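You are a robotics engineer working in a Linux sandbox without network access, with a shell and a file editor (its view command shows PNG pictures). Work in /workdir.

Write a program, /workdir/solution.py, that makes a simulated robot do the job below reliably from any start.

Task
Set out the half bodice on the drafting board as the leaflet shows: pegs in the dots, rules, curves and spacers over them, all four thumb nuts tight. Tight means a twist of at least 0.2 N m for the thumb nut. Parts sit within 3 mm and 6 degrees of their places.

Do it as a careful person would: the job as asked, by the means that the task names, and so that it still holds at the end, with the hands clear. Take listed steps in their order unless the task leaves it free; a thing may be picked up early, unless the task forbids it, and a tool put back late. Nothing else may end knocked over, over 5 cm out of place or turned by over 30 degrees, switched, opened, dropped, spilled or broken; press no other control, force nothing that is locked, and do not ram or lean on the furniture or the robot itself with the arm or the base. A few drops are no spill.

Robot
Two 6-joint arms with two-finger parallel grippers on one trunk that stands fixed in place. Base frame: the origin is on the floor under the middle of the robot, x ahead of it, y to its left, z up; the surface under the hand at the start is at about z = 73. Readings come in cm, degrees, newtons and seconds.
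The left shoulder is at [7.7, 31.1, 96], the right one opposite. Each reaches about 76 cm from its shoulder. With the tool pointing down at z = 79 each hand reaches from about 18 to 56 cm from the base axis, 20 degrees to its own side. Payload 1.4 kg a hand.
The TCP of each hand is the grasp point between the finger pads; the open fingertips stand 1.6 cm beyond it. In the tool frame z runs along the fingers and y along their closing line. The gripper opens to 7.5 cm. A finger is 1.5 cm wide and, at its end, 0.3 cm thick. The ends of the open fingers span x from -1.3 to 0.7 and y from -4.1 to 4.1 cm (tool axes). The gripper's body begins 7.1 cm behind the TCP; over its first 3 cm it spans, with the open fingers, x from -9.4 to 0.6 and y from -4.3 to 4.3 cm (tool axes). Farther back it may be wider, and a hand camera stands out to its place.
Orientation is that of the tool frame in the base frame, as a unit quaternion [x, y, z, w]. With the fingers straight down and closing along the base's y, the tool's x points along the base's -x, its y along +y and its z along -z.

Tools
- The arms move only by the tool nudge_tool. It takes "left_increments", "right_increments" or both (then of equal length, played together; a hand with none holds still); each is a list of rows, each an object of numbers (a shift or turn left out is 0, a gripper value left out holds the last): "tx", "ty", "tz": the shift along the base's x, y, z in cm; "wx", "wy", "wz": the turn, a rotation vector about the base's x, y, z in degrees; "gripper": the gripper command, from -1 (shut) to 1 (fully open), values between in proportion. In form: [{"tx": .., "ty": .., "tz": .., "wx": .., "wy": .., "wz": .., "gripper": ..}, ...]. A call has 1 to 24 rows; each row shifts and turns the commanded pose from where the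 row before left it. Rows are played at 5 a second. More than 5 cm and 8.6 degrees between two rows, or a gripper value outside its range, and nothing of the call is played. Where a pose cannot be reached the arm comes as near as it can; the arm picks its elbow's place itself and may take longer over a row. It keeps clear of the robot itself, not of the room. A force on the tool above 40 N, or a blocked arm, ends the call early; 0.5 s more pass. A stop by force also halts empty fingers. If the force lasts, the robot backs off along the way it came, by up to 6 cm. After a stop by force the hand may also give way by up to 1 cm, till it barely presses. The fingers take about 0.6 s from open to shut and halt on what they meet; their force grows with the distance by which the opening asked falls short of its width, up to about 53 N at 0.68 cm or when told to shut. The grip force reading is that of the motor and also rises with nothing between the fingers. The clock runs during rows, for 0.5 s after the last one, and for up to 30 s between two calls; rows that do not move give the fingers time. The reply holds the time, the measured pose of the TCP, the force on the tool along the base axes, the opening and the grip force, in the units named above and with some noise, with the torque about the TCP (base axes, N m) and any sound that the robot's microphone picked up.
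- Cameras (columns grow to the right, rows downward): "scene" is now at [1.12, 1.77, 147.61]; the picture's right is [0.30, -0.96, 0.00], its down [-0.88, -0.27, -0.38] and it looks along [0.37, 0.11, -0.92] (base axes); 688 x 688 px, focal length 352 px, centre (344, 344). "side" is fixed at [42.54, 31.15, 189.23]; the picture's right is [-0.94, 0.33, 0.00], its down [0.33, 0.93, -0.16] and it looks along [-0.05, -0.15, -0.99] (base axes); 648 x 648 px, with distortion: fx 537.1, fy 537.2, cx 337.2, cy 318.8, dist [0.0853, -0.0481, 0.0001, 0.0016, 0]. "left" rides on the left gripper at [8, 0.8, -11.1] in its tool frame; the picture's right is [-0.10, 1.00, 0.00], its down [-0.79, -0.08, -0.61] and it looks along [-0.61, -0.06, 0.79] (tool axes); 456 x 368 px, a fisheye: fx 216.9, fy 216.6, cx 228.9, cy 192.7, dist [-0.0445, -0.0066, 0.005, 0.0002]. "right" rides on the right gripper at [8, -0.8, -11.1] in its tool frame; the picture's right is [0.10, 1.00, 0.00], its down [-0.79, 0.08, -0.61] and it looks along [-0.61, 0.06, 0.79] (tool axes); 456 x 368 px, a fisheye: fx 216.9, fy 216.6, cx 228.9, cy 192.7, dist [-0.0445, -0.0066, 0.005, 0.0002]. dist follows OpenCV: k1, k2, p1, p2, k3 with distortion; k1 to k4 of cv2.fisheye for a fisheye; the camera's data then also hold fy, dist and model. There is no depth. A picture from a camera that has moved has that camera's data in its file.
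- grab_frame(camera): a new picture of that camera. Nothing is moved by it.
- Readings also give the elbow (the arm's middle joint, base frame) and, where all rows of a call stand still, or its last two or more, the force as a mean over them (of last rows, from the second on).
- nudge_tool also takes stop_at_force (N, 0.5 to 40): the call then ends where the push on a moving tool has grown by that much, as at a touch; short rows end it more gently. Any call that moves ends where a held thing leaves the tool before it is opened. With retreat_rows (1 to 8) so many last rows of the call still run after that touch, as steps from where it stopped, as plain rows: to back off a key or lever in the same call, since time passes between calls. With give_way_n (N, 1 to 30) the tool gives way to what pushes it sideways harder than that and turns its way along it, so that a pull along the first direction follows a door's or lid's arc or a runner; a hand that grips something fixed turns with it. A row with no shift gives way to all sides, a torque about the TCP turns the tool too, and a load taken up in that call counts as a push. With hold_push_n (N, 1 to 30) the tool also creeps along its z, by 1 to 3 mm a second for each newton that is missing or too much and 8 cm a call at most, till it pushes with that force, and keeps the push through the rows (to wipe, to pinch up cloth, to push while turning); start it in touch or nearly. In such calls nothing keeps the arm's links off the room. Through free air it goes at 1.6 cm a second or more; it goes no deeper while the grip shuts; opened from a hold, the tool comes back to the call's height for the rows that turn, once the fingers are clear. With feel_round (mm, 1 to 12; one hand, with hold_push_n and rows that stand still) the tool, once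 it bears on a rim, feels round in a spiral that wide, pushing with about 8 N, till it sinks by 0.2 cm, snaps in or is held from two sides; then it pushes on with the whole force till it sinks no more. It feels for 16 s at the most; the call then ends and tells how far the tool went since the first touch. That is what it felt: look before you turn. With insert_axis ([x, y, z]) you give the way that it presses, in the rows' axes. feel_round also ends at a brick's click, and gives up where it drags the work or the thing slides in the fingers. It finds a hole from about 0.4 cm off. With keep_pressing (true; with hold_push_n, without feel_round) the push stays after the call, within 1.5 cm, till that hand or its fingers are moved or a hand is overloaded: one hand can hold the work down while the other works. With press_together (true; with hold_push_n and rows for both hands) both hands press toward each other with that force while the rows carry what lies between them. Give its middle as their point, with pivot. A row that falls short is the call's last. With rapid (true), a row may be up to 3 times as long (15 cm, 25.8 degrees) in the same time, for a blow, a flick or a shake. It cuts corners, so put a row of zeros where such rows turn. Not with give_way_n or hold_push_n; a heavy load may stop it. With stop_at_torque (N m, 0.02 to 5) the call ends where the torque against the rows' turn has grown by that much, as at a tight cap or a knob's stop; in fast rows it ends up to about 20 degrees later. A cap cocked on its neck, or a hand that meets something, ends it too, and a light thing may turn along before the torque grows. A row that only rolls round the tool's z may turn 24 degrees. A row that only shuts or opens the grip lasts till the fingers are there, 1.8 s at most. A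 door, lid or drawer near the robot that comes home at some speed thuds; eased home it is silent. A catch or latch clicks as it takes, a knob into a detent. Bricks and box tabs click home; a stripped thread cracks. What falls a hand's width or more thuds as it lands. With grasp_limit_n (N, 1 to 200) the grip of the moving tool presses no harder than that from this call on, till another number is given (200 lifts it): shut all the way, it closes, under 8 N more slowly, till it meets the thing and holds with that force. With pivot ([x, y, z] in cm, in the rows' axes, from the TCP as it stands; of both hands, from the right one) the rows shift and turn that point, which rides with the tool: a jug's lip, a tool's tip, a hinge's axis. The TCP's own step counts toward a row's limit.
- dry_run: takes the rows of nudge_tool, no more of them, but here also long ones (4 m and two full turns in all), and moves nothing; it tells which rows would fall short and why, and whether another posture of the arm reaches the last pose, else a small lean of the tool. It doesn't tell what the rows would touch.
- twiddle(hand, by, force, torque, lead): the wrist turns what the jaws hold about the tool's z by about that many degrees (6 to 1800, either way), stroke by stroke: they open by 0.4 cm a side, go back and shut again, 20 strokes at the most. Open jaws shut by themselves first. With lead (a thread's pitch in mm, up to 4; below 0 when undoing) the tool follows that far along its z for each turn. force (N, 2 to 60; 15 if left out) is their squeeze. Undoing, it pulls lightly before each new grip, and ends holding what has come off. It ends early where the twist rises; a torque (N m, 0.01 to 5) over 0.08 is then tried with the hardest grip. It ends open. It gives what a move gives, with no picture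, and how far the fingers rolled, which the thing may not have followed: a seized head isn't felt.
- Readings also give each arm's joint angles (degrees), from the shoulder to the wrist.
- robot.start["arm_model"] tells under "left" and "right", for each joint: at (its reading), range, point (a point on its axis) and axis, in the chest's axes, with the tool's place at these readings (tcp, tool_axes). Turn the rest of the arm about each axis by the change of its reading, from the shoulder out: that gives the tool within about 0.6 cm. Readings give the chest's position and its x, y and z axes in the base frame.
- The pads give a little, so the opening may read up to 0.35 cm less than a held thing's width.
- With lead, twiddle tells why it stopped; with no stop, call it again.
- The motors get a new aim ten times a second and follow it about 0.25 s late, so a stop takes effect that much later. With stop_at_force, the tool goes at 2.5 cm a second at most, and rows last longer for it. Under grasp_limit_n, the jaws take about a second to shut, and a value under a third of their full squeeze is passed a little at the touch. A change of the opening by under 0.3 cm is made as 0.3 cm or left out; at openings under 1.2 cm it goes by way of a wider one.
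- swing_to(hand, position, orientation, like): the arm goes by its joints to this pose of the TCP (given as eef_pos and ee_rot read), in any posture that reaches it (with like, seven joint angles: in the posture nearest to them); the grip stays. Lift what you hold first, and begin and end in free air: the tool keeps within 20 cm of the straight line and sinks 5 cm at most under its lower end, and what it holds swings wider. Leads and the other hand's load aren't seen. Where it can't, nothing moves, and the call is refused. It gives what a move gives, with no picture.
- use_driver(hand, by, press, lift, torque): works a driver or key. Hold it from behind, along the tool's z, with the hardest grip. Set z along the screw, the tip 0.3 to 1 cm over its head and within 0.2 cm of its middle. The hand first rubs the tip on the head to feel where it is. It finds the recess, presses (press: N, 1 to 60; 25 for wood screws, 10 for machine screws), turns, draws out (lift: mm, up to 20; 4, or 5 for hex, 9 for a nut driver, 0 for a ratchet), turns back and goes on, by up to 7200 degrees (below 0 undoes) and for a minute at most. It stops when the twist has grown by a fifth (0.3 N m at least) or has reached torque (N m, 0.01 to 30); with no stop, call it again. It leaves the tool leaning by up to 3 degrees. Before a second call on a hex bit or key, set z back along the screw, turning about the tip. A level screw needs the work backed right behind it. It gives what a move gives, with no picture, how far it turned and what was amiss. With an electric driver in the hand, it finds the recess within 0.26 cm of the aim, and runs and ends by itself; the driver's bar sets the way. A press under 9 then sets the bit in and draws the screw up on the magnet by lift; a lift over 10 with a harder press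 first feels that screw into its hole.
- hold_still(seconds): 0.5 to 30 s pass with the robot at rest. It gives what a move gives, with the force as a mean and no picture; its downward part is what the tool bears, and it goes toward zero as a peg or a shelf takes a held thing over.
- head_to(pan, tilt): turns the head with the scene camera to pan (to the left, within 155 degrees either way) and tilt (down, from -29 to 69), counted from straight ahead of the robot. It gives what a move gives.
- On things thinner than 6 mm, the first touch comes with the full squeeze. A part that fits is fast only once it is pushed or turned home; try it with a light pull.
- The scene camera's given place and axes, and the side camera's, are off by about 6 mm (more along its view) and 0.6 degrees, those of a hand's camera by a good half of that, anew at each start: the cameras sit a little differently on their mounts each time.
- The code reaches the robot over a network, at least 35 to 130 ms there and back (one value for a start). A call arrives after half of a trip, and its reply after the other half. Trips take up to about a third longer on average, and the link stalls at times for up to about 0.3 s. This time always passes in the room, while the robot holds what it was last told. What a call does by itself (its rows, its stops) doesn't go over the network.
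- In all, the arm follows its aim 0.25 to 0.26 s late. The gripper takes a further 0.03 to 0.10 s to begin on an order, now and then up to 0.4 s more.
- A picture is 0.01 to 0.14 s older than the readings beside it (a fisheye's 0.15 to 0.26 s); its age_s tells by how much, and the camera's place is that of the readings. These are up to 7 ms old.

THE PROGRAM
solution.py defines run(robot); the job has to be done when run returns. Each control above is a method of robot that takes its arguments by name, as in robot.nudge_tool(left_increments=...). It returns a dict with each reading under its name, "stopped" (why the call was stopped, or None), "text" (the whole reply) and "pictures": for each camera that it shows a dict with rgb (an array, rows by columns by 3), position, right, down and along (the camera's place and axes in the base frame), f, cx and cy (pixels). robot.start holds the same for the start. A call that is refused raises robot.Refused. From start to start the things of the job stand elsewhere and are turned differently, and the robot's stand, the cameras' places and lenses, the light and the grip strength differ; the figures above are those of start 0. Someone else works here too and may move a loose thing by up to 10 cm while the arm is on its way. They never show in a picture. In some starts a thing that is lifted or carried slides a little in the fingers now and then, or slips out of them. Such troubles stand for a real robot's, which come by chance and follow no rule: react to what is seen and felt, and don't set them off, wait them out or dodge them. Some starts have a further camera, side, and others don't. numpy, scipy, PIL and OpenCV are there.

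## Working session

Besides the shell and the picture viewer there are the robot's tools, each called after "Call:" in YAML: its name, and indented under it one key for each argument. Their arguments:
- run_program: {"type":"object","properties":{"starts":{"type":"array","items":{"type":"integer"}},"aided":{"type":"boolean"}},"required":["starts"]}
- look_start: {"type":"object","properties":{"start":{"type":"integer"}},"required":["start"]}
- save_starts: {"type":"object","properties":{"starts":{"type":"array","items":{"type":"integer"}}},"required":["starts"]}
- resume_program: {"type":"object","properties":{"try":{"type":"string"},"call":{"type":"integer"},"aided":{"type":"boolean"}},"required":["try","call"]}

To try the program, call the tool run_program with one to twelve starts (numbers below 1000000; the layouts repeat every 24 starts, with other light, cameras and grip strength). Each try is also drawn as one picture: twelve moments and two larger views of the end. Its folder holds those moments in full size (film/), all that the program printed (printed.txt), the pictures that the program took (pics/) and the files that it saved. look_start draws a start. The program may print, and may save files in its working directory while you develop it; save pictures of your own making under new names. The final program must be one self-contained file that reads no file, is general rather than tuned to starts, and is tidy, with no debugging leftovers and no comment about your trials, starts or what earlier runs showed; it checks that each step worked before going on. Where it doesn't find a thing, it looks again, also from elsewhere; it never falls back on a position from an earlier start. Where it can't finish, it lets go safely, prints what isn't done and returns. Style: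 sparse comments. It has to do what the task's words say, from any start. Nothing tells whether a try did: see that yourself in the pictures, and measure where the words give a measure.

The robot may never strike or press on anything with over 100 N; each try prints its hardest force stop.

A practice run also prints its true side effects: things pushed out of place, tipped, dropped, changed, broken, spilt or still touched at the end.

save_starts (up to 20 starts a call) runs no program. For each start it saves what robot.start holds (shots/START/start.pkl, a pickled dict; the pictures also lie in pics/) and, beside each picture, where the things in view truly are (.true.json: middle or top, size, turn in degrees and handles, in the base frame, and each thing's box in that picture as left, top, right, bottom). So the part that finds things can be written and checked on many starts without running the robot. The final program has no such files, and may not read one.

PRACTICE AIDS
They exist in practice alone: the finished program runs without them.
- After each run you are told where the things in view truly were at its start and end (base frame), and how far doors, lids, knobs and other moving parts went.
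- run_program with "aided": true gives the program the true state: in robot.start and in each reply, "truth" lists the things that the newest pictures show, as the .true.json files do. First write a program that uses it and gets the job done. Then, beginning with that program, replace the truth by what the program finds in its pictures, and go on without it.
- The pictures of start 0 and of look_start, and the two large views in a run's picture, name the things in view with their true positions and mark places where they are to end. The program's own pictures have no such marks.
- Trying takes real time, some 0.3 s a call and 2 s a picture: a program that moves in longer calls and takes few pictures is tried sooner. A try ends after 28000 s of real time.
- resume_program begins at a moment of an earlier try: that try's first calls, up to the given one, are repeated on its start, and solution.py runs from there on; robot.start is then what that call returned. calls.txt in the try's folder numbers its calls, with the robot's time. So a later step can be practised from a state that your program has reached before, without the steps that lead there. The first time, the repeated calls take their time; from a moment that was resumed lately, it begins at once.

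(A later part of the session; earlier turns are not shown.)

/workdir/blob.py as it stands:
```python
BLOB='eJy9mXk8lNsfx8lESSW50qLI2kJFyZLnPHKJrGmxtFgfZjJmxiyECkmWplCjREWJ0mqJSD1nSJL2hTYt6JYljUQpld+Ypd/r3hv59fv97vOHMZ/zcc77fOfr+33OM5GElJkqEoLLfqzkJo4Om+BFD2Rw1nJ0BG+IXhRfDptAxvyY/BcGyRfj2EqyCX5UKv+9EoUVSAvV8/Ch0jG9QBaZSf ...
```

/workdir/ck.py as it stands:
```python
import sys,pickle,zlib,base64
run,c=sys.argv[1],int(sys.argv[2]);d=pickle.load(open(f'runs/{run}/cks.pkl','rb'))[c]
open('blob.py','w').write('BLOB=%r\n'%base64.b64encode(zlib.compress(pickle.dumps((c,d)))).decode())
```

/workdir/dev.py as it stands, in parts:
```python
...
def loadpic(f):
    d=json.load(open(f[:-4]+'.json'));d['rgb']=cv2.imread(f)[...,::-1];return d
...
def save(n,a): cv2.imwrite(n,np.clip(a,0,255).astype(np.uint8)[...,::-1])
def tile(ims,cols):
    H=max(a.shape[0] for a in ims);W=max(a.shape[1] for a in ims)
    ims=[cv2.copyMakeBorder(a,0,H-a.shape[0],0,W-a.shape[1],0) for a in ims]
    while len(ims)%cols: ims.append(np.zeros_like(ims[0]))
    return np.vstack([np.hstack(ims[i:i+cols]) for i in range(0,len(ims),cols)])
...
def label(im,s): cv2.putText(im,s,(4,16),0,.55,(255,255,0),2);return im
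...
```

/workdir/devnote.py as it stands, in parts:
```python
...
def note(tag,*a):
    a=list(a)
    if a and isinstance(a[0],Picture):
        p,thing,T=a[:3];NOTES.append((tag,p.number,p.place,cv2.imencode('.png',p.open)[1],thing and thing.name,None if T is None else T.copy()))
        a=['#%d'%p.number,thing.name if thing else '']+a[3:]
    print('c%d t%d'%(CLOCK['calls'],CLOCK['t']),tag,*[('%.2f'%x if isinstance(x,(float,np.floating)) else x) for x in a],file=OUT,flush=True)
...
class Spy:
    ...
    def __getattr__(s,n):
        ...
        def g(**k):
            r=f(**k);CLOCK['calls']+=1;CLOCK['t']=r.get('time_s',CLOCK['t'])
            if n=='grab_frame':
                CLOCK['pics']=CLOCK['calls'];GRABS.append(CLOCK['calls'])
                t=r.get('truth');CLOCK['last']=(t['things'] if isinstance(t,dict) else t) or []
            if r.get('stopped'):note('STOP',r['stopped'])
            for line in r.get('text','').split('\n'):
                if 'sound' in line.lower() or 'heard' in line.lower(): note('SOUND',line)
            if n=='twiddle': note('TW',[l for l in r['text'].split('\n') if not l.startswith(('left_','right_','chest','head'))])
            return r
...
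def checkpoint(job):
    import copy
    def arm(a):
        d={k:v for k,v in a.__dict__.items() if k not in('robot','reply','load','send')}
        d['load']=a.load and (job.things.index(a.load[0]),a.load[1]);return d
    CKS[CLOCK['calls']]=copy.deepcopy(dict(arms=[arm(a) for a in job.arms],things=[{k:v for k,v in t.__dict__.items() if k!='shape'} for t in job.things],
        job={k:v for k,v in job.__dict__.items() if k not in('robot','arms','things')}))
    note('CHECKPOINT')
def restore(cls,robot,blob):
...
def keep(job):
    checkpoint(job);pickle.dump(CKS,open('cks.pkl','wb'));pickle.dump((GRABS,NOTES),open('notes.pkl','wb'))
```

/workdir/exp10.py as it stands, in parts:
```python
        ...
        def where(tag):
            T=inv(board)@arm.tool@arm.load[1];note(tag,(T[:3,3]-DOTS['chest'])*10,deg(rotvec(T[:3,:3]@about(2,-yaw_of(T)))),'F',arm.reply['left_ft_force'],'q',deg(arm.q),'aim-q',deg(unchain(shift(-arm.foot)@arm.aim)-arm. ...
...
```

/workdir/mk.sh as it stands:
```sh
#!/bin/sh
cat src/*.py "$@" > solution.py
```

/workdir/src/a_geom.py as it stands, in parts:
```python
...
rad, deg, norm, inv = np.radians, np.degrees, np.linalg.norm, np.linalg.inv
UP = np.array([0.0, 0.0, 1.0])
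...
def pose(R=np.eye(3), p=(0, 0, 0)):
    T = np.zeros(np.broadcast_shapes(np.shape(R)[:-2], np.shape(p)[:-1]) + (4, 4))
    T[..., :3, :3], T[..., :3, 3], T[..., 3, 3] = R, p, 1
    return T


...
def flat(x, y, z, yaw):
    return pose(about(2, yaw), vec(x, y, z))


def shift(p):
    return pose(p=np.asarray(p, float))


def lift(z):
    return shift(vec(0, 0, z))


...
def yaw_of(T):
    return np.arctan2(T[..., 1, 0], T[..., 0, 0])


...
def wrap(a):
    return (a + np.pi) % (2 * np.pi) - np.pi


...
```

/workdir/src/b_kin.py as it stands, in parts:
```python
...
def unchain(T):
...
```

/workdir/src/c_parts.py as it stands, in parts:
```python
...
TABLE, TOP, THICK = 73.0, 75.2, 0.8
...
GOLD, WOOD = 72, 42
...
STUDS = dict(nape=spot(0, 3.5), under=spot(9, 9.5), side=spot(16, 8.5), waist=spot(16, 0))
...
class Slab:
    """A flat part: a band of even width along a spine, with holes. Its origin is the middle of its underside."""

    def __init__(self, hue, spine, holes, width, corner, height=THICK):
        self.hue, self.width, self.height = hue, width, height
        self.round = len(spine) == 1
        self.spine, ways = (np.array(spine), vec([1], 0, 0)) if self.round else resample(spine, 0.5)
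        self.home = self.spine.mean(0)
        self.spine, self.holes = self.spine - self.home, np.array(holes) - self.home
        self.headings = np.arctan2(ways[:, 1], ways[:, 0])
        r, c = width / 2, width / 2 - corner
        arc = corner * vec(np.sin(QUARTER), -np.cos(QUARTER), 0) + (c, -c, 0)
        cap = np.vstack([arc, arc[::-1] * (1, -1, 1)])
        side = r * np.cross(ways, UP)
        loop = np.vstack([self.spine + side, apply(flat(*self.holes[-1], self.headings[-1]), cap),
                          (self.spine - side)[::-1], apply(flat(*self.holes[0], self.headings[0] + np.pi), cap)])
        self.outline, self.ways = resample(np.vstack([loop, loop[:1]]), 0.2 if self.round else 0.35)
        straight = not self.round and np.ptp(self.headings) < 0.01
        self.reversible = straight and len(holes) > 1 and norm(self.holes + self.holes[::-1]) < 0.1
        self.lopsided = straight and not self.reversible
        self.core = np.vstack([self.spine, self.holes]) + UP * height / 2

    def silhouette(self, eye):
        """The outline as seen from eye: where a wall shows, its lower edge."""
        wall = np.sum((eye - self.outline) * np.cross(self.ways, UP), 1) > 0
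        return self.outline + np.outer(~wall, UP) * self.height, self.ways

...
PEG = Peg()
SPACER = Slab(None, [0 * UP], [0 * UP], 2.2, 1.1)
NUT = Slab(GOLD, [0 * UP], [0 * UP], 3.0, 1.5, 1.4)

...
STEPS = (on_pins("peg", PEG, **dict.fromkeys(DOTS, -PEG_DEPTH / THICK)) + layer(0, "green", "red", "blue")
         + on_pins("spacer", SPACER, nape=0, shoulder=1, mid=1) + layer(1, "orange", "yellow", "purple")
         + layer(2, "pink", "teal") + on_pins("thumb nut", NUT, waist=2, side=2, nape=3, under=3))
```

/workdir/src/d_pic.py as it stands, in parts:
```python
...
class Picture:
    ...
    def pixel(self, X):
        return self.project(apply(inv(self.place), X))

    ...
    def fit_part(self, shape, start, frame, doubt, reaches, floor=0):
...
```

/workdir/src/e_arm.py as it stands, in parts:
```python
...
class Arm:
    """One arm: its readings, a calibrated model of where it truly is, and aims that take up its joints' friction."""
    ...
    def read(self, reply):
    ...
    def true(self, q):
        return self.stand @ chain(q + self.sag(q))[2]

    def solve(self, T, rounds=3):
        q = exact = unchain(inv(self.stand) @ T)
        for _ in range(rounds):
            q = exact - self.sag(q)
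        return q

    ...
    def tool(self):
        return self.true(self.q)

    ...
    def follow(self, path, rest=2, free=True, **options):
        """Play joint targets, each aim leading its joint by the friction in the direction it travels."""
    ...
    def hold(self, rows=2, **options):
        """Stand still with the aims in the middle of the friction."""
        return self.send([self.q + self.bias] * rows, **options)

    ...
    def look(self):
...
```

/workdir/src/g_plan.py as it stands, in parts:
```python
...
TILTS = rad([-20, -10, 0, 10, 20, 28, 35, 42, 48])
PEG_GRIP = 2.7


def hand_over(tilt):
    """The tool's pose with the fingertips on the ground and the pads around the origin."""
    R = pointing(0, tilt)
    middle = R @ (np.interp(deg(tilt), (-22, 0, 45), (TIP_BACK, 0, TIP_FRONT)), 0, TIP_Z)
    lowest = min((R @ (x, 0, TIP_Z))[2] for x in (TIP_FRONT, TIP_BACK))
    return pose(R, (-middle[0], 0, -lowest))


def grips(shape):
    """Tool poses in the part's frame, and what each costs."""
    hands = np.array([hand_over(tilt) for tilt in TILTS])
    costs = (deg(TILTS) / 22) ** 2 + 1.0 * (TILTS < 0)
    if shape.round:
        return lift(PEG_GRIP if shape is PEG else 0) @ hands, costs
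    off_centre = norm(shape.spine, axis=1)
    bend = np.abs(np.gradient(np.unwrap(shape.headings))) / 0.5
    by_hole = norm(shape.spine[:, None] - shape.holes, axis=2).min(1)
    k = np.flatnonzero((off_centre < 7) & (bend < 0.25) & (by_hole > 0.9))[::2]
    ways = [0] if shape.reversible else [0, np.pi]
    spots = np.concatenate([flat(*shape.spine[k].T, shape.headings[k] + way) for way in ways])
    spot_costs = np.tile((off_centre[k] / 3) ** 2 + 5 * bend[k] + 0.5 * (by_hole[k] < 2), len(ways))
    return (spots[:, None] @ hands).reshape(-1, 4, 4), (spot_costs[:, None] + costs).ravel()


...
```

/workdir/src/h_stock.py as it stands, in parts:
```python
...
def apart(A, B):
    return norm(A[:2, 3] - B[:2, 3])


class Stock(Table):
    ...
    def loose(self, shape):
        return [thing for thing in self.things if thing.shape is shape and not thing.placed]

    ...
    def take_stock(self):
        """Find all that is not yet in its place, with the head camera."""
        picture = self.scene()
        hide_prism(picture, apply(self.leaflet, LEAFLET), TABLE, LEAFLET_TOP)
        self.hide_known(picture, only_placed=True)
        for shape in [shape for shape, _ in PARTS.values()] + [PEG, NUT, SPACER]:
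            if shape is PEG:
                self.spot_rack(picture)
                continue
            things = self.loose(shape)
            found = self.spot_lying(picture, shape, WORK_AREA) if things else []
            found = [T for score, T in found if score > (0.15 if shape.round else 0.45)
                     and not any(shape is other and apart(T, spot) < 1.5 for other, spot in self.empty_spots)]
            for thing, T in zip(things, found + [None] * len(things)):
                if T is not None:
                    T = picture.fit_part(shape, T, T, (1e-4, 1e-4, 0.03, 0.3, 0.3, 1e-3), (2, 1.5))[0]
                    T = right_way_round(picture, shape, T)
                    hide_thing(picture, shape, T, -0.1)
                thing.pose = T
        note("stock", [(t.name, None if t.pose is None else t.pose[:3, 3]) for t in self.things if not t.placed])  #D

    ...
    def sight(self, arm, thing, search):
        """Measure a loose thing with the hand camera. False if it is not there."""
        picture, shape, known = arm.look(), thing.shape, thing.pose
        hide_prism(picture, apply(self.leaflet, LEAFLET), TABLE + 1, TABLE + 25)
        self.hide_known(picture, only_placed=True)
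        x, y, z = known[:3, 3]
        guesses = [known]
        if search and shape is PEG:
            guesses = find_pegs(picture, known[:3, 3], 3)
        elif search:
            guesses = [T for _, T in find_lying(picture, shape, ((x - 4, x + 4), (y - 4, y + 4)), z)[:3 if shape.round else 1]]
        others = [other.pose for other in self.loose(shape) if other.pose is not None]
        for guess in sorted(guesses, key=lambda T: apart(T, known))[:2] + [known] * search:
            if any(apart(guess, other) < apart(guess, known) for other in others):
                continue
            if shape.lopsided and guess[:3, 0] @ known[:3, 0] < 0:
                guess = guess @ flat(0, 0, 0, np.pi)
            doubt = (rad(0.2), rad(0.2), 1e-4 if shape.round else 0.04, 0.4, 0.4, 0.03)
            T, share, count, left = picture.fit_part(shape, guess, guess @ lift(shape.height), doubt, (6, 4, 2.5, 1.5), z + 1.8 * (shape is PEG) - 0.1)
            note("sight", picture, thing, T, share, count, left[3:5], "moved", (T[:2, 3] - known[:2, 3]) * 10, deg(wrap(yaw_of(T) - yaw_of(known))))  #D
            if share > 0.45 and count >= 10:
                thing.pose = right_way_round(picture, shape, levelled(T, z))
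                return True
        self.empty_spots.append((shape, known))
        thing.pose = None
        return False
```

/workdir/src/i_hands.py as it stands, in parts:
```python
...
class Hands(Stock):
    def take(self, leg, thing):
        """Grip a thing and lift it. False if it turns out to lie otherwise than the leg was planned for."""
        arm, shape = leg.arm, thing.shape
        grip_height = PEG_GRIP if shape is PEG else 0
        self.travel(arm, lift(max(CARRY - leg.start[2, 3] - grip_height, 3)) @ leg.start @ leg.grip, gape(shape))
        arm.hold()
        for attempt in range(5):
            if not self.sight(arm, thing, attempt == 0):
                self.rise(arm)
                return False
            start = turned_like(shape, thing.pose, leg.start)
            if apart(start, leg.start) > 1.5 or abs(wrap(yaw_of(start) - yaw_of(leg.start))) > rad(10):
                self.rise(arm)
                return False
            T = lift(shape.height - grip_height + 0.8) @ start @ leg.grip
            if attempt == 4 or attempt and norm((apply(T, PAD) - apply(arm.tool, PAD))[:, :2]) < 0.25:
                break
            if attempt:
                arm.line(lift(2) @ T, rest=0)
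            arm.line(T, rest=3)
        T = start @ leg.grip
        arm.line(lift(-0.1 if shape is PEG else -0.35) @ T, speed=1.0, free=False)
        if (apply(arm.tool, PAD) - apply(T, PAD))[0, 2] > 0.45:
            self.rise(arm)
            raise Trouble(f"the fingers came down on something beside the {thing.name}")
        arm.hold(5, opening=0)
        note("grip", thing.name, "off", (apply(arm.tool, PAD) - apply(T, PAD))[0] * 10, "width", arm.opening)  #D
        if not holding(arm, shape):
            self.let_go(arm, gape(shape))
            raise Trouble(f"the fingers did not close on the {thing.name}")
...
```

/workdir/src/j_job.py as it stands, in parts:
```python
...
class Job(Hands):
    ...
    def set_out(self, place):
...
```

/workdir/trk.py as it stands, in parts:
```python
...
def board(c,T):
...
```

View /workdir/v/a.png

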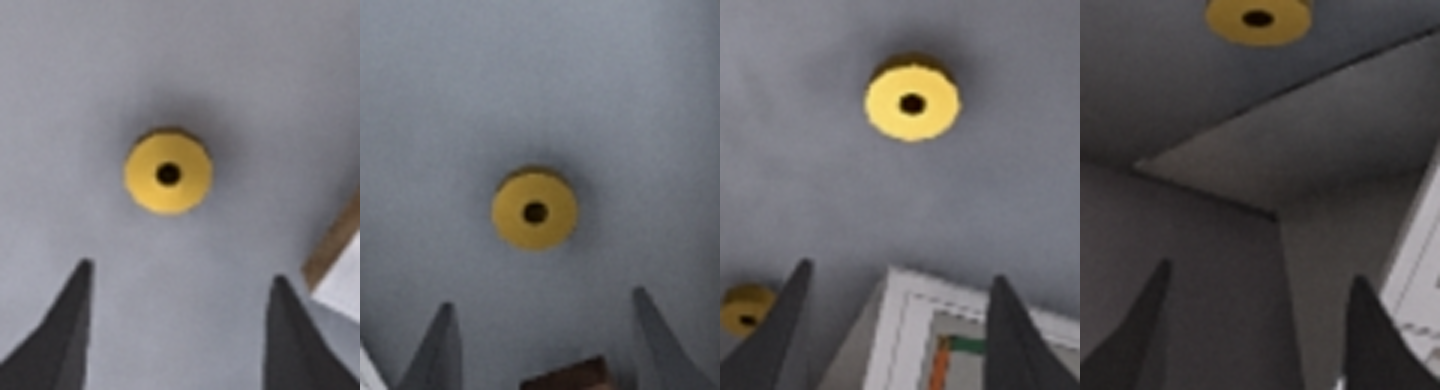

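```bash
cd /workdir; cat >> dev.py <<'E'
def arms_of(run,c=None):
    C=pickle.load(open(f'/workdir/runs/{run}/cks.pkl','rb'));ck=C[c] if c else list(C.values())[-1];out={}
    for a in ck['arms']:
        x=Arm.__new__(Arm);x.__dict__.update(a);out[x.hand]=x
    return out,ck
def handpic(f,arms):
    a=arms['left' if 'left' in f else 'right'];p=Picture(loadpic(f))
    q=unchain(inv(shift(a.foot))@p.place@inv(a.given_mount));p.tool=a.true(q);p.place=p.tool@a.mount;return p
def picfiles(run): return sorted(glob.glob(f'/workdir/runs/{run}/pics/*.png'),key=lambda f:int(os.path.basename(f).split('_')[0]))
E
cat > an28.py <<'E'
from dev import *
A,ck=arms_of('020_start0');nuts=[t['pose'][:3,3] for t in ck['things'] if t['name']=='nut'];print(nuts)
C=[]
for f in picfiles('022_start0')+picfiles('020_start0'):
    if 'scene' in f or 'side' in f: continue
    p=handpic(f,A)
    for n in nuts:
        d=p.place[:3,3]-n;uv=p.pixel(n[None]+UP)[0]
        if norm(uv-p.c)<190 and 20<uv[1]<(225 if abs(uv[0]-228)<70 else 330) and norm(d)<26: C.append((deg(np.arcsin(d[2]/norm(d))),norm(d),f,uv,n))
C.sort(key=lambda c:c[0]+c[1]);ims=[];last=None
for el,d,f,uv,n in C:
    if last and abs(el-last)<.7: continue
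    last=el;p=handpic(f,A);u,v=uv.astype(int);im=cv2.resize(p.rgb[v-20:v+20,u-20:u+20],None,fx=6,fy=6,interpolation=cv2.INTER_CUBIC);im*=240/im.max()
    ims.append(label(im,'%.0fdeg %.0f'%(el,d)))
    if len(ims)==12:break
save('v/a.png',tile(ims,6))
E
python3 an28.py
```

```text
[array([68.14, -6.96, 73.  ]), array([54.14, 13.07, 73.  ]), array([55.08, -5.55, 73.  ]), array([ 44.14, -13.02,  73.  ])]
```

View /workdir/v/a.png

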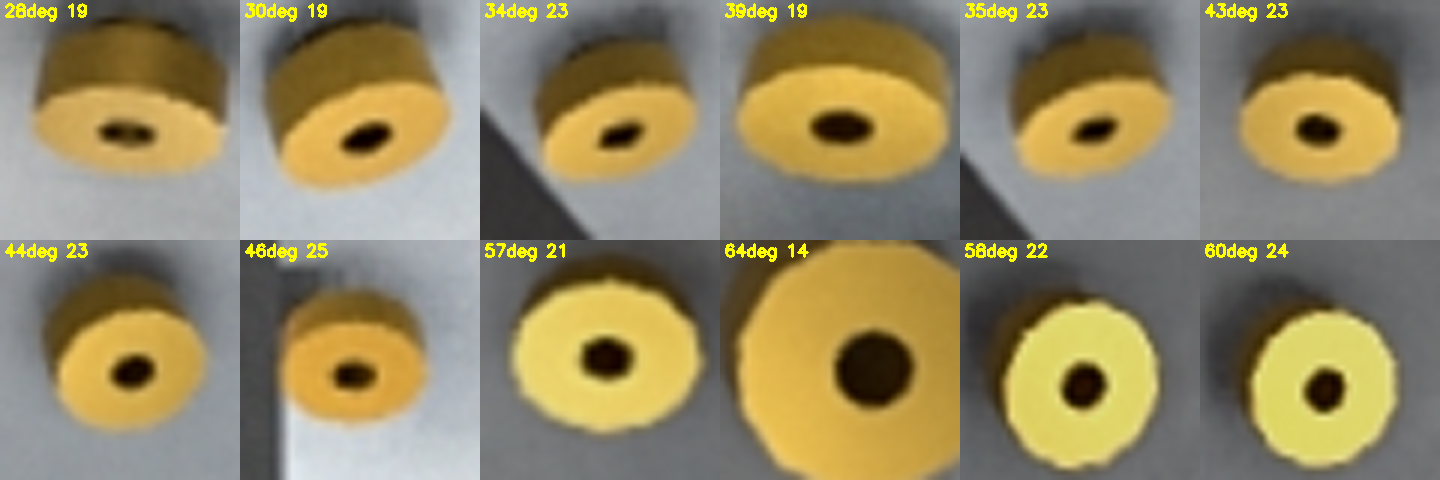

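```bash
cd /workdir; cat >> an28.py <<'E'
C=[c for c in C if c[1]<24][::2];P=[(handpic(c[2],A),c[4]) for c in C];print(len(P))
for w in(2.8,3.0,3.1,3.2,3.3,3.4,3.6):
  row=[]
  for h in(1.2,1.4,1.6):
    sh=Slab(GOLD,[0*UP],[0*UP],w,w/2,h);R=[]
    for p,n in P:
        g=shift(n);T,share,count,_=p.fit_part(sh,g,g@lift(h),(rad(.2),rad(.2),1e-4,.4,.4,.03),(8,6,4,2.5,1.5));R.append(share)
    row.append(np.mean(R))
  print(w,np.array(row))
E
python3 an28.py
```

```text
[array([68.14, -6.96, 73.  ]), array([54.14, 13.07, 73.  ]), array([55.08, -5.55, 73.  ]), array([ 44.14, -13.02,  73.  ])]
9
2.8 [0.69 0.46 0.44]
3.0 [0.42 0.39 0.34]
3.1 [0.36 0.34 0.31]
3.2 [0.31 0.29 0.29]
3.3 [0.28 0.26 0.27]
3.4 [0.26 0.25 0.25]
3.6 [0.23 0.2  0.23]
```

```bash
cd /workdir; sed -i 's/for w in(2.8,3.0,3.1,3.2,3.3,3.4,3.6)/for w in(2.4,2.5,2.6,2.65,2.7,2.8)/; s/for h in(1.2,1.4,1.6)/for h in(1.0,1.2,1.3,1.4,1.5,1.6)/' an28.py; python3 an28.py
```

```text
[array([68.14, -6.96, 73.  ]), array([54.14, 13.07, 73.  ]), array([55.08, -5.55, 73.  ]), array([ 44.14, -13.02,  73.  ])]
9
2.4 [0.41 0.58 0.64 0.6  0.5  0.5 ]
2.5 [0.58 0.69 0.68 0.58 0.51 0.53]
2.6 [0.74 0.75 0.72 0.58 0.53 0.47]
2.65 [0.78 0.8  0.71 0.53 0.48 0.47]
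2.7 [0.82 0.81 0.62 0.53 0.47 0.46]
2.8 [0.91 0.69 0.49 0.46 0.43 0.44]
```

```bash
cd /workdir; python3 - <<'E'
s=open('an28.py').read();s=s[:s.index('for w in')]
s+='''
for z0 in(0,.2,.4,.6):
 print('z0',z0)
 for w in(2.6,2.7,2.8,2.9):
  row=[];sp=[]
  for h in(.8,.9,1.0,1.1,1.2):
    sh=Slab(GOLD,[0*UP],[0*UP],w,w/2,h);R=[];E={}
    for p,n in P:
        g=shift(n+z0*UP);T,share,count,_=p.fit_part(sh,g,g@lift(h),(rad(.2),rad(.2),1e-4,.4,.4,.003),(8,6,4,2.5,1.5));R.append(share);E.setdefault(n[0],[]).append(T[:2,3])
    row.append(np.mean(R));sp.append(np.concatenate([np.array(e)-np.mean(e,0) for e in E.values()]).std())
  print(w,np.array(row),np.array(sp))
 print({k:np.array(v).round(2).tolist() for k,v in E.items() if abs(k-54.14)<.1})
'''
open('an28.py','w').write(s.replace("[::2];P=",";P="))
E
python3 an28.py; grep -i -h "nut" runs/0*/printed.txt | head -3 | cut -c1-300
```

```text
[array([68.14, -6.96, 73.  ]), array([54.14, 13.07, 73.  ]), array([55.08, -5.55, 73.  ]), array([ 44.14, -13.02,  73.  ])]
18
z0 0
2.6 [0.49 0.55 0.71 0.73 0.75] [0.19 0.2  0.19 0.14 0.11]
2.7 [0.56 0.74 0.83 0.83 0.8 ] [0.22 0.21 0.17 0.12 0.11]
2.8 [0.73 0.9  0.91 0.83 0.62] [0.23 0.2  0.16 0.12 0.11]
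2.9 [0.89 0.89 0.73 0.58 0.46] [0.24 0.2  0.15 0.12 0.12]
{np.float64(54.139356248465944): [[54.27, 12.64], [54.3, 12.6], [54.31, 12.67], [53.86, 13.1]]}
z0 0.2
2.6 [0.53 0.65 0.75 0.77 0.77] [0.16 0.13 0.11 0.12 0.15]
2.7 [0.66 0.81 0.85 0.85 0.67] [0.16 0.11 0.1  0.12 0.11]
2.8 [0.85 0.91 0.84 0.67 0.48] [0.14 0.11 0.1  0.12 0.1 ]
2.9 [0.86 0.77 0.56 0.48 0.38] [0.13 0.1  0.1  0.11 0.11]
{np.float64(54.139356248465944): [[54.18, 12.71], [54.22, 12.68], [54.22, 12.74], [53.83, 13.04]]}
z0 0.4
2.6 [0.62 0.75 0.76 0.78 0.68] [0.1  0.13 0.15 0.22 0.17]
2.7 [0.76 0.83 0.83 0.74 0.55] [0.11 0.13 0.18 0.19 0.12]
2.8 [0.87 0.88 0.7  0.51 0.43] [0.11 0.12 0.18 0.16 0.11]
2.9 [0.75 0.56 0.5  0.38 0.36] [0.1  0.14 0.15 0.12 0.1 ]
{np.float64(54.139356248465944): [[54.11, 12.79], [54.14, 12.76], [54.14, 12.82], [53.95, 13.03]]}
z0 0.6
2.6 [0.68 0.8  0.78 0.72 0.62] [0.19 0.23 0.28 0.27 0.24]
2.7 [0.8  0.86 0.76 0.59 0.5 ] [0.2  0.23 0.26 0.22 0.21]
2.8 [0.84 0.72 0.53 0.43 0.42] [0.2  0.23 0.23 0.2  0.19]
2.9 [0.6  0.5  0.39 0.35 0.34] [0.18 0.23 0.2  0.18 0.18]
{np.float64(54.139356248465944): [[54.02, 12.85], [54.06, 12.83], [54.09, 12.88], [53.87, 13.2]]}
```

```bash
cd /workdir; python3 - <<'E'
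s=open('src/c_parts.py').read()
s=s.replace("corner, height=THICK):\n        self.hue, self.width, self.height = hue, width, height","corner, height=THICK, collar=0.0):\n        self.hue, self.width, self.height, self.collar = hue, width, height, collar")
s=s.replace("return self.outline + np.outer(~wall, UP) * self.height, self.ways","return self.outline + np.outer(np.where(wall, self.collar, self.height), UP), self.ways")
s=s.replace("3.0, 1.5, 1.4)","2.8, 1.4, 1.3, 0.45)")
open('src/c_parts.py','w').write(s)
s=open('src/h_stock.py').read()
s=s.replace("not any(shape is other and apart(T, spot) < 1.5 for other, spot in self.empty_spots)","not any(name == things[0].name and apart(T, spot) < 1.5 for name, spot in self.empty_spots)")
s=s.replace("self.empty_spots.append((shape, known))","self.empty_spots.append((thing.name, known))")
open('src/h_stock.py','w').write(s)
s=open('src/g_plan.py').read()
s=s.replace("return lift(PEG_GRIP if shape is PEG else 0) @ hands, costs","return lift(grip_height(shape)) @ hands, costs")
s=s.replace("PEG_GRIP = 2.7\n","\n\ndef grip_height(shape):\n    return 2.7 if shape is PEG else 0.35 if shape is NUT else 0\n")
open('src/g_plan.py','w').write(s)
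s=open('src/i_hands.py').read()
s=s.replace("        grip_height = PEG_GRIP if shape is PEG else 0\n","        above = grip_height(shape)\n").replace("- grip_height, 3)","- above, 3)").replace("shape.height - grip_height + 0.8","shape.height - above + 0.8").replace("lift(-0.1 if shape is PEG else -0.35)","lift(-0.1 if above else -0.35)")
open('src/i_hands.py','w').write(s)
s=open('devnote.py').read()
s=s.replace("CLOCK['last']=(t['things'] if isinstance(t,dict) else t) or []","CLOCK['last']=(t['things'] if isinstance(t,dict) else t) or []\n                for x in CLOCK['last']:\n                    if 'nut' in x['name'] and CLOCK['truth'].setdefault(str(x['centre']),x) is x: note('NUT',{k:v for k,v in x.items() if k!='box'})")
open('devnote.py','w').write(s)
E
cat > exp14.py <<'E'
def run(robot):
    robot=Spy(robot)
    j=restore(Job,robot,BLOB);CLOCK['calls']=882
    try:
        for a in j.arms:
            a.read(robot.start);a.parked=True
            p=a.reading[:3,3]+UP
            r=robot.swing_to(hand=a.hand,position=list(p),orientation=list(robot.start[a.hand+'_ee_rot']));a.read(r);a.aim=pose(a.reading[:3,:3],p)
            a.aim[:3,:3]=Rotation.from_quat(robot.start[a.hand+'_ee_rot']).as_matrix()
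        for place in STEPS[5:-4]:
            t=j.loose(place.shape)[0];t.pose=j.board@place.pose;t.placed=t.lifted=True
        j.take_stock()
        j.set_out(STEPS[-4])
    except Exception: note('EXC',traceback.format_exc())
    keep(j)
E
./mk.sh devnote.py blob.py exp14.py
```

```text
(no output)
```

Call:
resume_program:
  try: "022_start0"
  call: 882
  aided: true

```text
start 0: the program ran to its end; ended at 1559 s after 25 calls; force stops 0; side effects: df nut2 is still touched; picture: runs/023_start0/film.png
truly, at the start (base frame, cm): drafting board middle [31.7, 17.3, 75.9], turned -93.0 degrees; brass peg middle [52.7, 38.1, 75.8], turned 99.0 degrees; brass peg middle [53.3, 34.2, 75.8], turned 99.0 degrees; brass peg middle [53.9, 30.2, 75.8], turned 99.0 degrees; brass peg middle [54.5, 26.3, 75.8], turned 99.0 degrees; brass peg middle [55.1, 22.3, 75.8], turned 99.0 degrees; blue centre line rule middle [34.4, 45.2, 73.4], turned -3.0 degrees; red armhole line rule middle [27.7, 58.7, 73.4], turned -7.0 degrees; green side seam rule middle [27.6, -11.7, 73.4], turned -6.0 degrees; yellow chest line rule middle [29.1, 51.3, 73.4], turned 178.0 degrees; orange waist line rule middle [42.0, 66.0, 73.4], turned 8.0 degrees; purple neckline curve middle [21.8, -23.1, 73.4], turned -95.0 degrees; teal shoulder rule middle [45.5, -26.1, 73.4], turned -92.0 degrees; pink armhole curve middle [34.3, -23.6, 73.4], turned -97.0 degrees; black spacer middle [56.1, 1.0, 73.4], turned 151.0 degrees; black spacer middle [58.7, -17.0, 73.4], turned 103.0 degrees
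truly, at the end (base frame, cm): drafting board middle [31.7, 17.3, 75.9], turned -93.0 degrees; brass peg middle [44.4, 29.4, 76.0], turned 43.0 degrees; brass peg middle [43.7, 14.2, 76.0], turned 12.0 degrees; brass peg middle [25.5, 35.3, 76.0], turned 42.0 degrees; brass peg middle [25.1, 25.2, 76.0], turned 162.0 degrees; brass peg middle [24.6, 15.0, 76.0], turned 162.0 degrees; blue centre line rule middle [43.6, 12.9, 75.6], turned -93.0 degrees; red armhole line rule middle [25.1, 25.1, 75.6], turned -93.0 degrees; green side seam rule middle [20.3, 6.3, 75.6], turned -84.0 degrees; yellow chest line rule middle [31.7, 14.7, 76.4], turned 177.0 degrees; orange waist line rule middle [32.0, -3.2, 76.4], turned -3.0 degrees; purple neckline curve middle [40.1, 33.4, 76.4], turned -93.0 degrees; teal shoulder rule middle [30.6, 36.3, 77.2], turned -168.0 degrees; pink armhole curve middle [22.3, 20.3, 77.2], turned -92.0 degrees; black spacer middle [35.9, 37.5, 75.6], turned -172.0 degrees; black spacer middle [25.0, 25.3, 76.4], turned 171.0 degrees
```

```bash
cd /workdir; ls runs | tail -3; cat runs/023_start0/notes.txt | cut -c1-200
```

```text
021_start0
022_start0
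023_start0
c885 t1523 stock [('nut', array([67.96, -7.03, 73.  ])), ('nut', array([53.97, 12.98, 73.  ])), ('nut', array([54.95, -5.49, 73.  ])), ('nut', array([ 44.05, -12.96,  73.  ]))]
c885 t1523 CHECKPOINT
c885 t1523 PLAN the thumb nut at the waist point right True 0.94 tilt 0.00 [23. 57. 74. 50. -3.  1.] [33. 62. 55. 65. -3. 14.]
c889 t1534 sight #889 nut 0.91 51 [0.02 0.02] moved [ 0.1  -1.93] -0.00
c891 t1537 sight #891 nut 0.86 48 [0.02 0.02] moved [0.04 0.64] 0.00
c893 t1540 grip nut off [0.29 0.93 1.68] width 2.64
c897 t1546 held #897 nut 0.82 32 [0] moved [-1.03 -0.3  -0.02] [-0.   -0.28  0.  ]
c897 t1546 board #897  1.00 60 moved [ 0.69 -0.4  -0.2 ]
c897 t1546 aim step [-2.71  0.62 -0.  ] miss 13.46 over 3.15
c899 t1548 held #899 nut 0.82 32 [0] moved [-0.94 -0.46  0.01] [ 0.02 -0.   -0.  ]
c899 t1548 board #899  1.00 51 moved [ 0.27 -0.22 -0.12]
c899 t1548 aim step [ 0.28 -0.04 -0.  ] miss 1.37 over 0.46
c904 t1554 held #904 nut 0.90 35 [0] moved [-0.97 -0.38 -0.02] [ 0.02 -0.16 -0.  ]
c904 t1554 board #904  1.00 50 moved [ 0.36 -0.16 -0.07]
c904 t1554 aim step [-0.07 -0.06  0.  ] miss 0.40 over 0.54
c907 t1558 dip 0.18 [-0.71 -0.72] [-4.3, -2.5, 4.7]
c907 t1558 CHECKPOINT
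c907 t1558 EXC Traceback (most recent call last):
  File "solution.py", line 1542, in run
    j.set_out(STEPS[-4])
    ~~~~~~~~~^^^^^^^^^^^
  File "solution.py", line 1472, in set_out
    if self.bring(place):
       ~~~~~~~~~~^^^^^^^
  File "solution.py", line 1464, in bring
    raise KeyError
KeyError

c907 t1558 CHECKPOINT
```

```bash
cd /workdir; python3 ck.py 023_start0 907; cat > exp15.py <<'E'
def run(robot):
    robot=Spy(robot)
    j=restore(Job,robot,BLOB);a=j.arms[1]
    def st(tag): note(tag,(inv(j.board)@a.tool)[:3,3]-STUDS['waist'],deg(yaw_of(a.tool)),deg(a.q),a.opening,a.reply['right_ft_force'],a.reply['right_moment'])
    try:
        st('start');a.look()
        for k in range(4):
            a.read(robot.twiddle(hand='right',by=360,lead=1.25,torque=0.4));st('tw');a.look()
    except Exception: note('EXC',traceback.format_exc())
    keep(j)
E
./mk.sh devnote.py blob.py exp15.py
```

```text
(no output)
```

Call:
resume_program:
  try: "023_start0"
  call: 907
  aided: true

```text
start 0: the program ran to its end; ended at 1594 s after 9 calls; force stops 0; side effects: df waist is still touched; picture: runs/024_start0/film.png
truly, at the start (base frame, cm): drafting board middle [31.7, 17.3, 75.9], turned -93.0 degrees; brass peg middle [52.7, 38.1, 75.8], turned 99.0 degrees; brass peg middle [53.3, 34.2, 75.8], turned 99.0 degrees; brass peg middle [53.9, 30.2, 75.8], turned 99.0 degrees; brass peg middle [54.5, 26.3, 75.8], turned 99.0 degrees; brass peg middle [55.1, 22.3, 75.8], turned 99.0 degrees; blue centre line rule middle [34.4, 45.2, 73.4], turned -3.0 degrees; red armhole line rule middle [27.7, 58.7, 73.4], turned -7.0 degrees; green side seam rule middle [27.6, -11.7, 73.4], turned -6.0 degrees; yellow chest line rule middle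 [29.1, 51.3, 73.4], turned 178.0 degrees; orange waist line rule middle [42.0, 66.0, 73.4], turned 8.0 degrees; purple neckline curve middle [21.8, -23.1, 73.4], turned -95.0 degrees; teal shoulder rule middle [45.5, -26.1, 73.4], turned -92.0 degrees; pink armhole curve middle [34.3, -23.6, 73.4], turned -97.0 degrees; black spacer middle [56.1, 1.0, 73.4], turned 151.0 degrees; black spacer middle [58.7, -17.0, 73.4], turned 103.0 degrees
truly, at the end (base frame, cm): drafting board middle [31.7, 17.3, 75.9], turned -93.0 degrees; brass peg middle [25.5, 35.4, 76.0], turned 42.0 degrees; blue centre line rule middle [43.5, 12.9, 75.6], turned -93.0 degrees; red armhole line rule middle [25.0, 25.1, 75.6], turned -93.0 degrees; green side seam rule middle [20.3, 6.3, 75.6], turned -84.0 degrees; yellow chest line rule middle [31.6, 14.7, 76.4], turned 177.0 degrees; orange waist line rule middle [32.0, -3.0, 76.4], turned -3.0 degrees; purple neckline curve middle [40.1, 33.5, 76.4], turned -93.0 degrees; teal shoulder rule middle [30.6, 36.4, 77.2], turned -168.0 degrees; pink armhole curve middle [22.3, 20.3, 77.2], turned -93.0 degrees; black spacer middle [35.9, 37.5, 75.6], turned -172.0 degrees; black spacer middle [25.5, 35.3, 76.4], turned 135.0 degrees; thumb nut middle [53.8, 12.9, 73.7], turned -70.0 degrees; thumb nut middle [54.9, -5.5, 73.7], turned -37.0 degrees; thumb nut middle [42.8, -3.5, 78.2], turned -38.0 degrees; thumb nut middle [67.9, -7.0, 73.7], turned -19.0 degrees
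```

```bash
cd /workdir; cat runs/024_start0/notes.txt | cut -c1-600; python3 - <<'E'
from dev import *
F=picfiles('024_start0')[-5:];ims=[]
for f in F:
    im=loadpic(f)['rgb'];ims.append(cv2.resize(im[120:230,180:280],None,fx=3,fy=3,interpolation=cv2.INTER_CUBIC))
save('v/a.png',tile(ims,5))
E
```

```text
c907 t0 start [ 0.15 -0.11  4.69] -162.66 [33.37 60.42 54.86 65.76 -2.29 14.12] 2.64 [-4.6, -2.5, 5.8] [0.0, -0.1, 0.0]
c908 t0 NUT {'name': 'thumb nut', 'centre': [53.8, 12.9, 73.7], 'size': [2.8, 2.7, 1.4], 'yaw': -70.0, 'tilt': 0, 'foot_top_z': [73.0, 74.4]}
c908 t0 NUT {'name': 'thumb nut', 'centre': [54.9, -5.5, 73.7], 'size': [2.8, 2.7, 1.4], 'yaw': -37.0, 'tilt': 0, 'foot_top_z': [73.0, 74.4]}
c909 t1588 STOP the arm has no room for the strokes
c909 t1588 TW ['time_s: 1588.9', 'fingers rolled: 69.0', 'strokes: 4', 'stopped: the arm has no room for the strokes']
c909 t1588 tw [0.99 0.42 2.91] 110.96 [29.37 52.52 73.9  58.77  1.05 96.71] 2.28 [8.4, 2.1, 0.4] [-0.08, 0.05, 0.1]
c910 t1588 NUT {'name': 'thumb nut', 'centre': [42.8, -3.6, 78.2], 'size': [2.8, 2.7, 1.4], 'yaw': -47.0, 'tilt': 0, 'foot_top_z': [77.5, 78.9]}
c910 t1588 NUT {'name': 'thumb nut', 'centre': [67.9, -7.0, 73.7], 'size': [2.8, 2.7, 1.4], 'yaw': -19.0, 'tilt': 0, 'foot_top_z': [73.0, 74.4]}
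c911 t1590 STOP the grip shut on nothing
c911 t1590 TW ['time_s: 1590.0', 'fingers rolled: 0.0', 'strokes: 0', 'stopped: the grip shut on nothing']
c911 t1590 tw [1.6  1.22 2.85] 108.71 [28.71 52.41 74.06 58.14  2.44 98.32] 0.00 [1.6, 0.3, -2.1] [-0.08, 0.19, 0.06]
c912 t1590 NUT {'name': 'thumb nut', 'centre': [42.8, -3.5, 78.2], 'size': [2.8, 2.7, 1.4], 'yaw': -38.0, 'tilt': 0, 'foot_top_z': [77.5, 78.9]}
c913 t1592 STOP the jaws are shut, and hold nothing
c913 t1592 TW ['time_s: 1592.2', 'fingers rolled: 0.0', 'strokes: 0', 'stopped: the jaws are shut, and hold nothing']
c913 t1592 tw [1.62 1.26 2.84] 108.71 [28.71 52.38 74.12 58.02  2.54 98.32] 0.00 [3.3, 0.8, -0.6] [-0.05, -0.06, -0.09]
c915 t1594 STOP the jaws are shut, and hold nothing
c915 t1594 TW ['time_s: 1594.4', 'fingers rolled: 0.0', 'strokes: 0', 'stopped: the jaws are shut, and hold nothing']
c915 t1594 tw [1.63 1.26 2.84] 108.70 [28.7  52.38 74.13 58.02  2.54 98.32] 0.00 [3.4, 1.1, -0.3] [-0.03, -0.06, -0.06]
c916 t1594 CHECKPOINT
```

View /workdir/v/a.png

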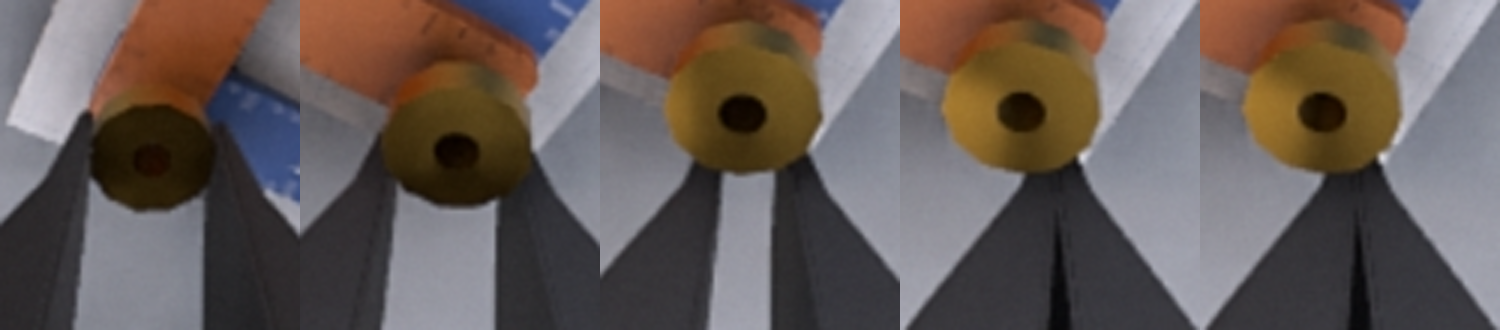

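```bash
cd /workdir; cat > exp15.py <<'E'
def run(robot):
    robot=Spy(robot)
    j=restore(Job,robot,BLOB);a=j.arms[1]
    seat=j.board@STEPS[-4].pose
    def st(tag):
        c=unchain(inv(shift(a.foot))@a.aim)
        note(tag,(a.tool[:3,3]-seat[:3,3]),deg(yaw_of(a.tool)),'lag',deg(c-a.q-a.bias),a.opening,a.reply['right_ft_force'],a.reply['right_moment'])
    def at(y,h): return flat(*seat[:3,3],y)@lift(h)@hand_over(0)
    def turn(y0,y1,h0,h1,**k):
        n=int(abs(deg(y1-y0))/7.5)+2;t=np.r_[0.03,np.linspace(0.06,1,n)]
        return a.follow(a.solve(at(y0+t*(y1-y0),h0+t*(h1-h0))),free=False,**k)
    def nut():
        a.look();note('   nut',[(t['centre'],t['yaw'],t['tilt']) for t in CLOCK['last'] if 'nut' in t['name'] and t['centre'][2]>75])
    try:
        y=yaw_of(a.tool)+np.pi;y=wrap(y);hd=a.q[0];lo,hi=hd-rad(75),hd+rad(75);st('start')
        turn(y,hi,1.0,0.8);st('back')
        for k in range(9):
            ok=turn(hi,lo,0.7,0.6,stop_at_torque=0.3);st('cw')
            y=wrap(yaw_of(a.tool)+np.pi);a.hold(3,opening=3.8);nut()
            turn(y,hi,0.6,0.6);st('ccw');a.hold(3,opening=0);st('shut')
            checkpoint(j)
    except Exception: note('EXC',traceback.format_exc())
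    keep(j)
E
sed -i "s/^                for x in CLOCK\['last'\]:$//; /CLOCK\['truth'\].setdefault/d" devnote.py; ./mk.sh devnote.py blob.py exp15.py
```

```text
(no output)
```

Call:
resume_program:
  try: "023_start0"
  call: 907
  aided: true

```text
start 0: the program ran to its end; ended at 1698 s after 55 calls; force stops 0; side effects: df nut2 is still touched; picture: runs/025_start0/film.png
truly, at the start (base frame, cm): drafting board middle [31.7, 17.3, 75.9], turned -93.0 degrees; brass peg middle [52.7, 38.1, 75.8], turned 99.0 degrees; brass peg middle [53.3, 34.2, 75.8], turned 99.0 degrees; brass peg middle [53.9, 30.2, 75.8], turned 99.0 degrees; brass peg middle [54.5, 26.3, 75.8], turned 99.0 degrees; brass peg middle [55.1, 22.3, 75.8], turned 99.0 degrees; blue centre line rule middle [34.4, 45.2, 73.4], turned -3.0 degrees; red armhole line rule middle [27.7, 58.7, 73.4], turned -7.0 degrees; green side seam rule middle [27.6, -11.7, 73.4], turned -6.0 degrees; yellow chest line rule middle [29.1, 51.3, 73.4], turned 178.0 degrees; orange waist line rule middle [42.0, 66.0, 73.4], turned 8.0 degrees; purple neckline curve middle [21.8, -23.1, 73.4], turned -95.0 degrees; teal shoulder rule middle [45.5, -26.1, 73.4], turned -92.0 degrees; pink armhole curve middle [34.3, -23.6, 73.4], turned -97.0 degrees; black spacer middle [56.1, 1.0, 73.4], turned 151.0 degrees; black spacer middle [58.7, -17.0, 73.4], turned 103.0 degrees
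truly, at the end (base frame, cm): drafting board middle [31.7, 17.3, 75.9], turned -93.0 degrees; brass peg middle [25.5, 35.3, 76.0], turned 42.0 degrees; blue centre line rule middle [43.6, 12.9, 75.6], turned -93.0 degrees; red armhole line rule middle [25.1, 25.1, 75.6], turned -93.0 degrees; green side seam rule middle [20.3, 6.3, 75.6], turned -84.0 degrees; yellow chest line rule middle [31.7, 14.7, 76.4], turned 177.0 degrees; orange waist line rule middle [32.0, -3.2, 76.4], turned -3.0 degrees; purple neckline curve middle [40.1, 33.4, 76.4], turned -93.0 degrees; teal shoulder rule middle [30.6, 36.3, 77.2], turned -168.0 degrees; pink armhole curve middle [22.3, 20.3, 77.2], turned -93.0 degrees; black spacer middle [35.9, 37.4, 75.6], turned -172.0 degrees; black spacer middle [25.5, 35.3, 76.4], turned 136.0 degrees; thumb nut middle [53.8, 12.9, 73.7], turned -70.0 degrees; thumb nut middle [54.9, -5.5, 73.7], turned -37.0 degrees; thumb nut middle [42.8, -3.6, 77.8], turned 178.0 degrees; thumb nut middle [67.9, -7.0, 73.7], turned -19.0 degrees
```

```bash
cd /workdir; grep -v CHECK runs/025_start0/notes.txt | cut -c1-200
```

```text
c907 t0 start [-0.12 -0.15  3.09] -162.66 lag [-0.    2.41  0.   -0.    0.   -0.  ] 2.64 [-4.6, -2.5, 5.8] [0.0, -0.1, 0.0]
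c908 t1562 back [ 0.11 -0.11  2.7 ] -73.17 lag [ 0.89 -1.15  1.38 -1.35 -0.42 -1.83] 2.67 [7.1, 4.9, 1.4] [0.05, -0.02, -0.25]
c910 t1570 cw [ 0.12 -0.07  2.61] 139.14 lag [-0.52 -1.13  1.65 -1.71  0.37  1.44] 2.67 [5.9, 4.7, 1.0] [0.19, -0.32, 0.08]
c912 t1571    nut [([42.8, -3.6, 78.2], -101.0, 0)]
c913 t1577 ccw [-0.1  -0.19  1.91] -71.67 lag [ 0.7  -1.83  1.18 -1.37 -0.49 -0.51] 3.75 [6.0, 4.8, -2.7] [-0.09, 0.02, -0.07]
c914 t1578 shut [ 0.01 -0.15  1.91] -71.48 lag [-0.   -0.    0.    0.23 -0.14  0.19] 2.61 [-2.4, -1.3, -0.9] [-0.01, -0.03, 0.02]
c916 t1584 cw [ 0.13 -0.15  1.87] 139.02 lag [-0.52 -1.79  1.13 -0.64  0.18  1.32] 2.58 [7.7, 4.3, -0.6] [0.0, -0.06, 0.09]
c918 t1586    nut [([42.8, -3.6, 78.1], 106.0, 0)]
c919 t1591 ccw [ 0.04 -0.06  1.93] -71.73 lag [ 0.65 -2.03  1.62 -1.35 -0.61 -0.62] 3.78 [7.4, 5.3, -0.8] [-0.08, 0.03, -0.03]
c920 t1592 shut [ 0.04 -0.06  1.85] -71.52 lag [-0.   -0.11  0.    0.05  0.    0.21] 2.58 [-2.7, -1.9, 0.0] [0.06, -0.1, -0.03]
c922 t1601 cw [ 0.16 -0.13  1.85] 138.98 lag [-0.46 -2.02  1.47 -0.86  0.35  1.34] 2.58 [5.8, 3.7, -1.4] [0.19, -0.25, 0.11]
c924 t1602    nut [([42.8, -3.6, 78.1], -41.0, 0)]
c925 t1608 ccw [ 0.11 -0.04  1.88] -71.67 lag [ 0.7  -2.21  1.84 -1.37 -0.59 -0.52] 3.78 [8.2, 5.2, -2.1] [-0.05, 0.04, -0.04]
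c926 t1609 shut [ 0.11 -0.05  1.81] -71.57 lag [ 0.   -0.14  0.12 -0.08 -0.    0.11] 2.64 [-2.8, -2.1, -0.7] [-0.01, -0.02, -0.03]
c928 t1617 cw [ 0.16 -0.13  1.83] 138.78 lag [-0.38 -2.22  1.77 -1.16  0.56  1.22] 2.58 [9.0, 5.3, -0.9] [0.02, 0.03, 0.1]
c930 t1618    nut [([42.8, -3.6, 78.0], 174.0, 0)]
c931 t1624 ccw [0.09 0.04 1.92] -71.79 lag [ 0.61 -2.31  2.15 -1.59 -0.59 -0.72] 3.78 [7.5, 6.0, -1.6] [-0.05, 0.03, -0.01]
c932 t1625 shut [0.06 0.   1.85] -71.49 lag [-0.   -0.09  0.   -0.11  0.    0.3 ] 2.64 [-5.3, -4.0, -0.1] [-0.02, -0.06, -0.05]
c934 t1631 cw [ 0.28 -0.18  1.86] 139.08 lag [-0.16 -2.66  2.61 -1.75  0.85  1.75] 2.58 [6.9, 4.5, -0.3] [0.32, -0.23, 0.1]
c936 t1633    nut [([42.8, -3.6, 78.0], 30.0, 0)]
c937 t1638 ccw [0.31 0.03 1.98] -71.65 lag [ 0.78 -2.5   2.66 -1.79 -0.62 -0.42] 3.78 [8.9, 6.8, -1.8] [-0.09, 0.03, -0.04]
c938 t1639 shut [ 0.13 -0.12  1.92] -71.56 lag [-0.   -0.11 -0.   -0.51  0.    0.1 ] 2.64 [-7.5, -6.0, 0.0] [0.01, -0.08, -0.04]
c940 t1647 cw [ 0.24 -0.12  1.91] 138.99 lag [-0.27 -2.36  2.17 -1.39  0.75  1.54] 2.58 [7.4, 4.1, 0.2] [0.24, -0.16, 0.09]
c942 t1648    nut [([42.8, -3.6, 77.9], -114.0, 0)]
c943 t1653 ccw [0.25 0.06 2.05] -71.48 lag [ 0.71 -2.38  2.58 -1.88 -0.59 -0.32] 3.78 [7.4, 5.8, -2.4] [-0.08, 0.02, -0.04]
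c944 t1655 shut [ 0.12 -0.06  1.97] -71.39 lag [-0.   -0.22  0.17 -0.51  0.    0.1 ] 2.64 [-8.9, -6.1, -0.4] [0.12, -0.33, -0.02]
c946 t1661 cw [ 0.28 -0.13  1.98] 139.40 lag [-0.28 -2.63  2.88 -2.    0.66  1.94] 2.58 [6.4, 3.5, -1.4] [0.34, -0.24, 0.09]
c948 t1662    nut [([42.8, -3.6, 77.9], 103.0, 0)]
c949 t1667 ccw [0.41 0.08 2.03] -71.47 lag [ 0.81 -2.75  3.25 -2.17 -0.63 -0.21] 3.78 [7.8, 6.1, -2.1] [-0.05, 0.04, -0.06]
c950 t1669 shut [ 0.16 -0.05  1.98] -71.41 lag [-0.   -0.73  1.19 -1.76  0.23  0.09] 2.61 [-10.6, -8.7, 0.0] [0.21, -0.38, -0.02]
c952 t1675 cw [ 0.29 -0.13  1.98] 139.07 lag [-0.16 -2.93  3.38 -2.51  0.96  1.74] 2.58 [7.9, 3.4, -0.6] [0.29, -0.18, 0.1]
c954 t1677    nut [([42.8, -3.6, 77.8], -41.0, 0)]
c955 t1682 ccw [0.39 0.13 1.97] -71.38 lag [ 0.72 -2.87  3.32 -2.15 -0.67 -0.21] 3.78 [9.0, 6.6, -1.9] [-0.06, 0.02, -0.05]
c956 t1683 shut [ 0.15 -0.02  1.91] -71.30 lag [-0.   -0.66  1.05 -1.62  0.15  0.1 ] 2.61 [-11.0, -6.9, -0.5] [0.21, -0.36, -0.01]
c958 t1689 cw [ 0.31 -0.12  1.9 ] 139.59 lag [-0.18 -3.02  3.38 -2.3   0.96  2.24] 2.58 [7.0, 3.6, -0.6] [0.35, -0.26, 0.09]
c960 t1691    nut [([42.8, -3.6, 77.8], 176.0, 0)]
c961 t1696 ccw [0.39 0.1  1.93] -71.46 lag [ 0.78 -2.88  3.26 -2.1  -0.58 -0.22] 3.78 [9.0, 5.8, -1.5] [-0.05, 0.04, -0.1]
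c962 t1697 shut [ 0.17 -0.06  1.85] -71.37 lag [-0.   -0.61  0.89 -1.41  0.08  0.1 ] 2.61 [-10.5, -7.6, 0.6] [0.27, -0.44, -0.02]
```

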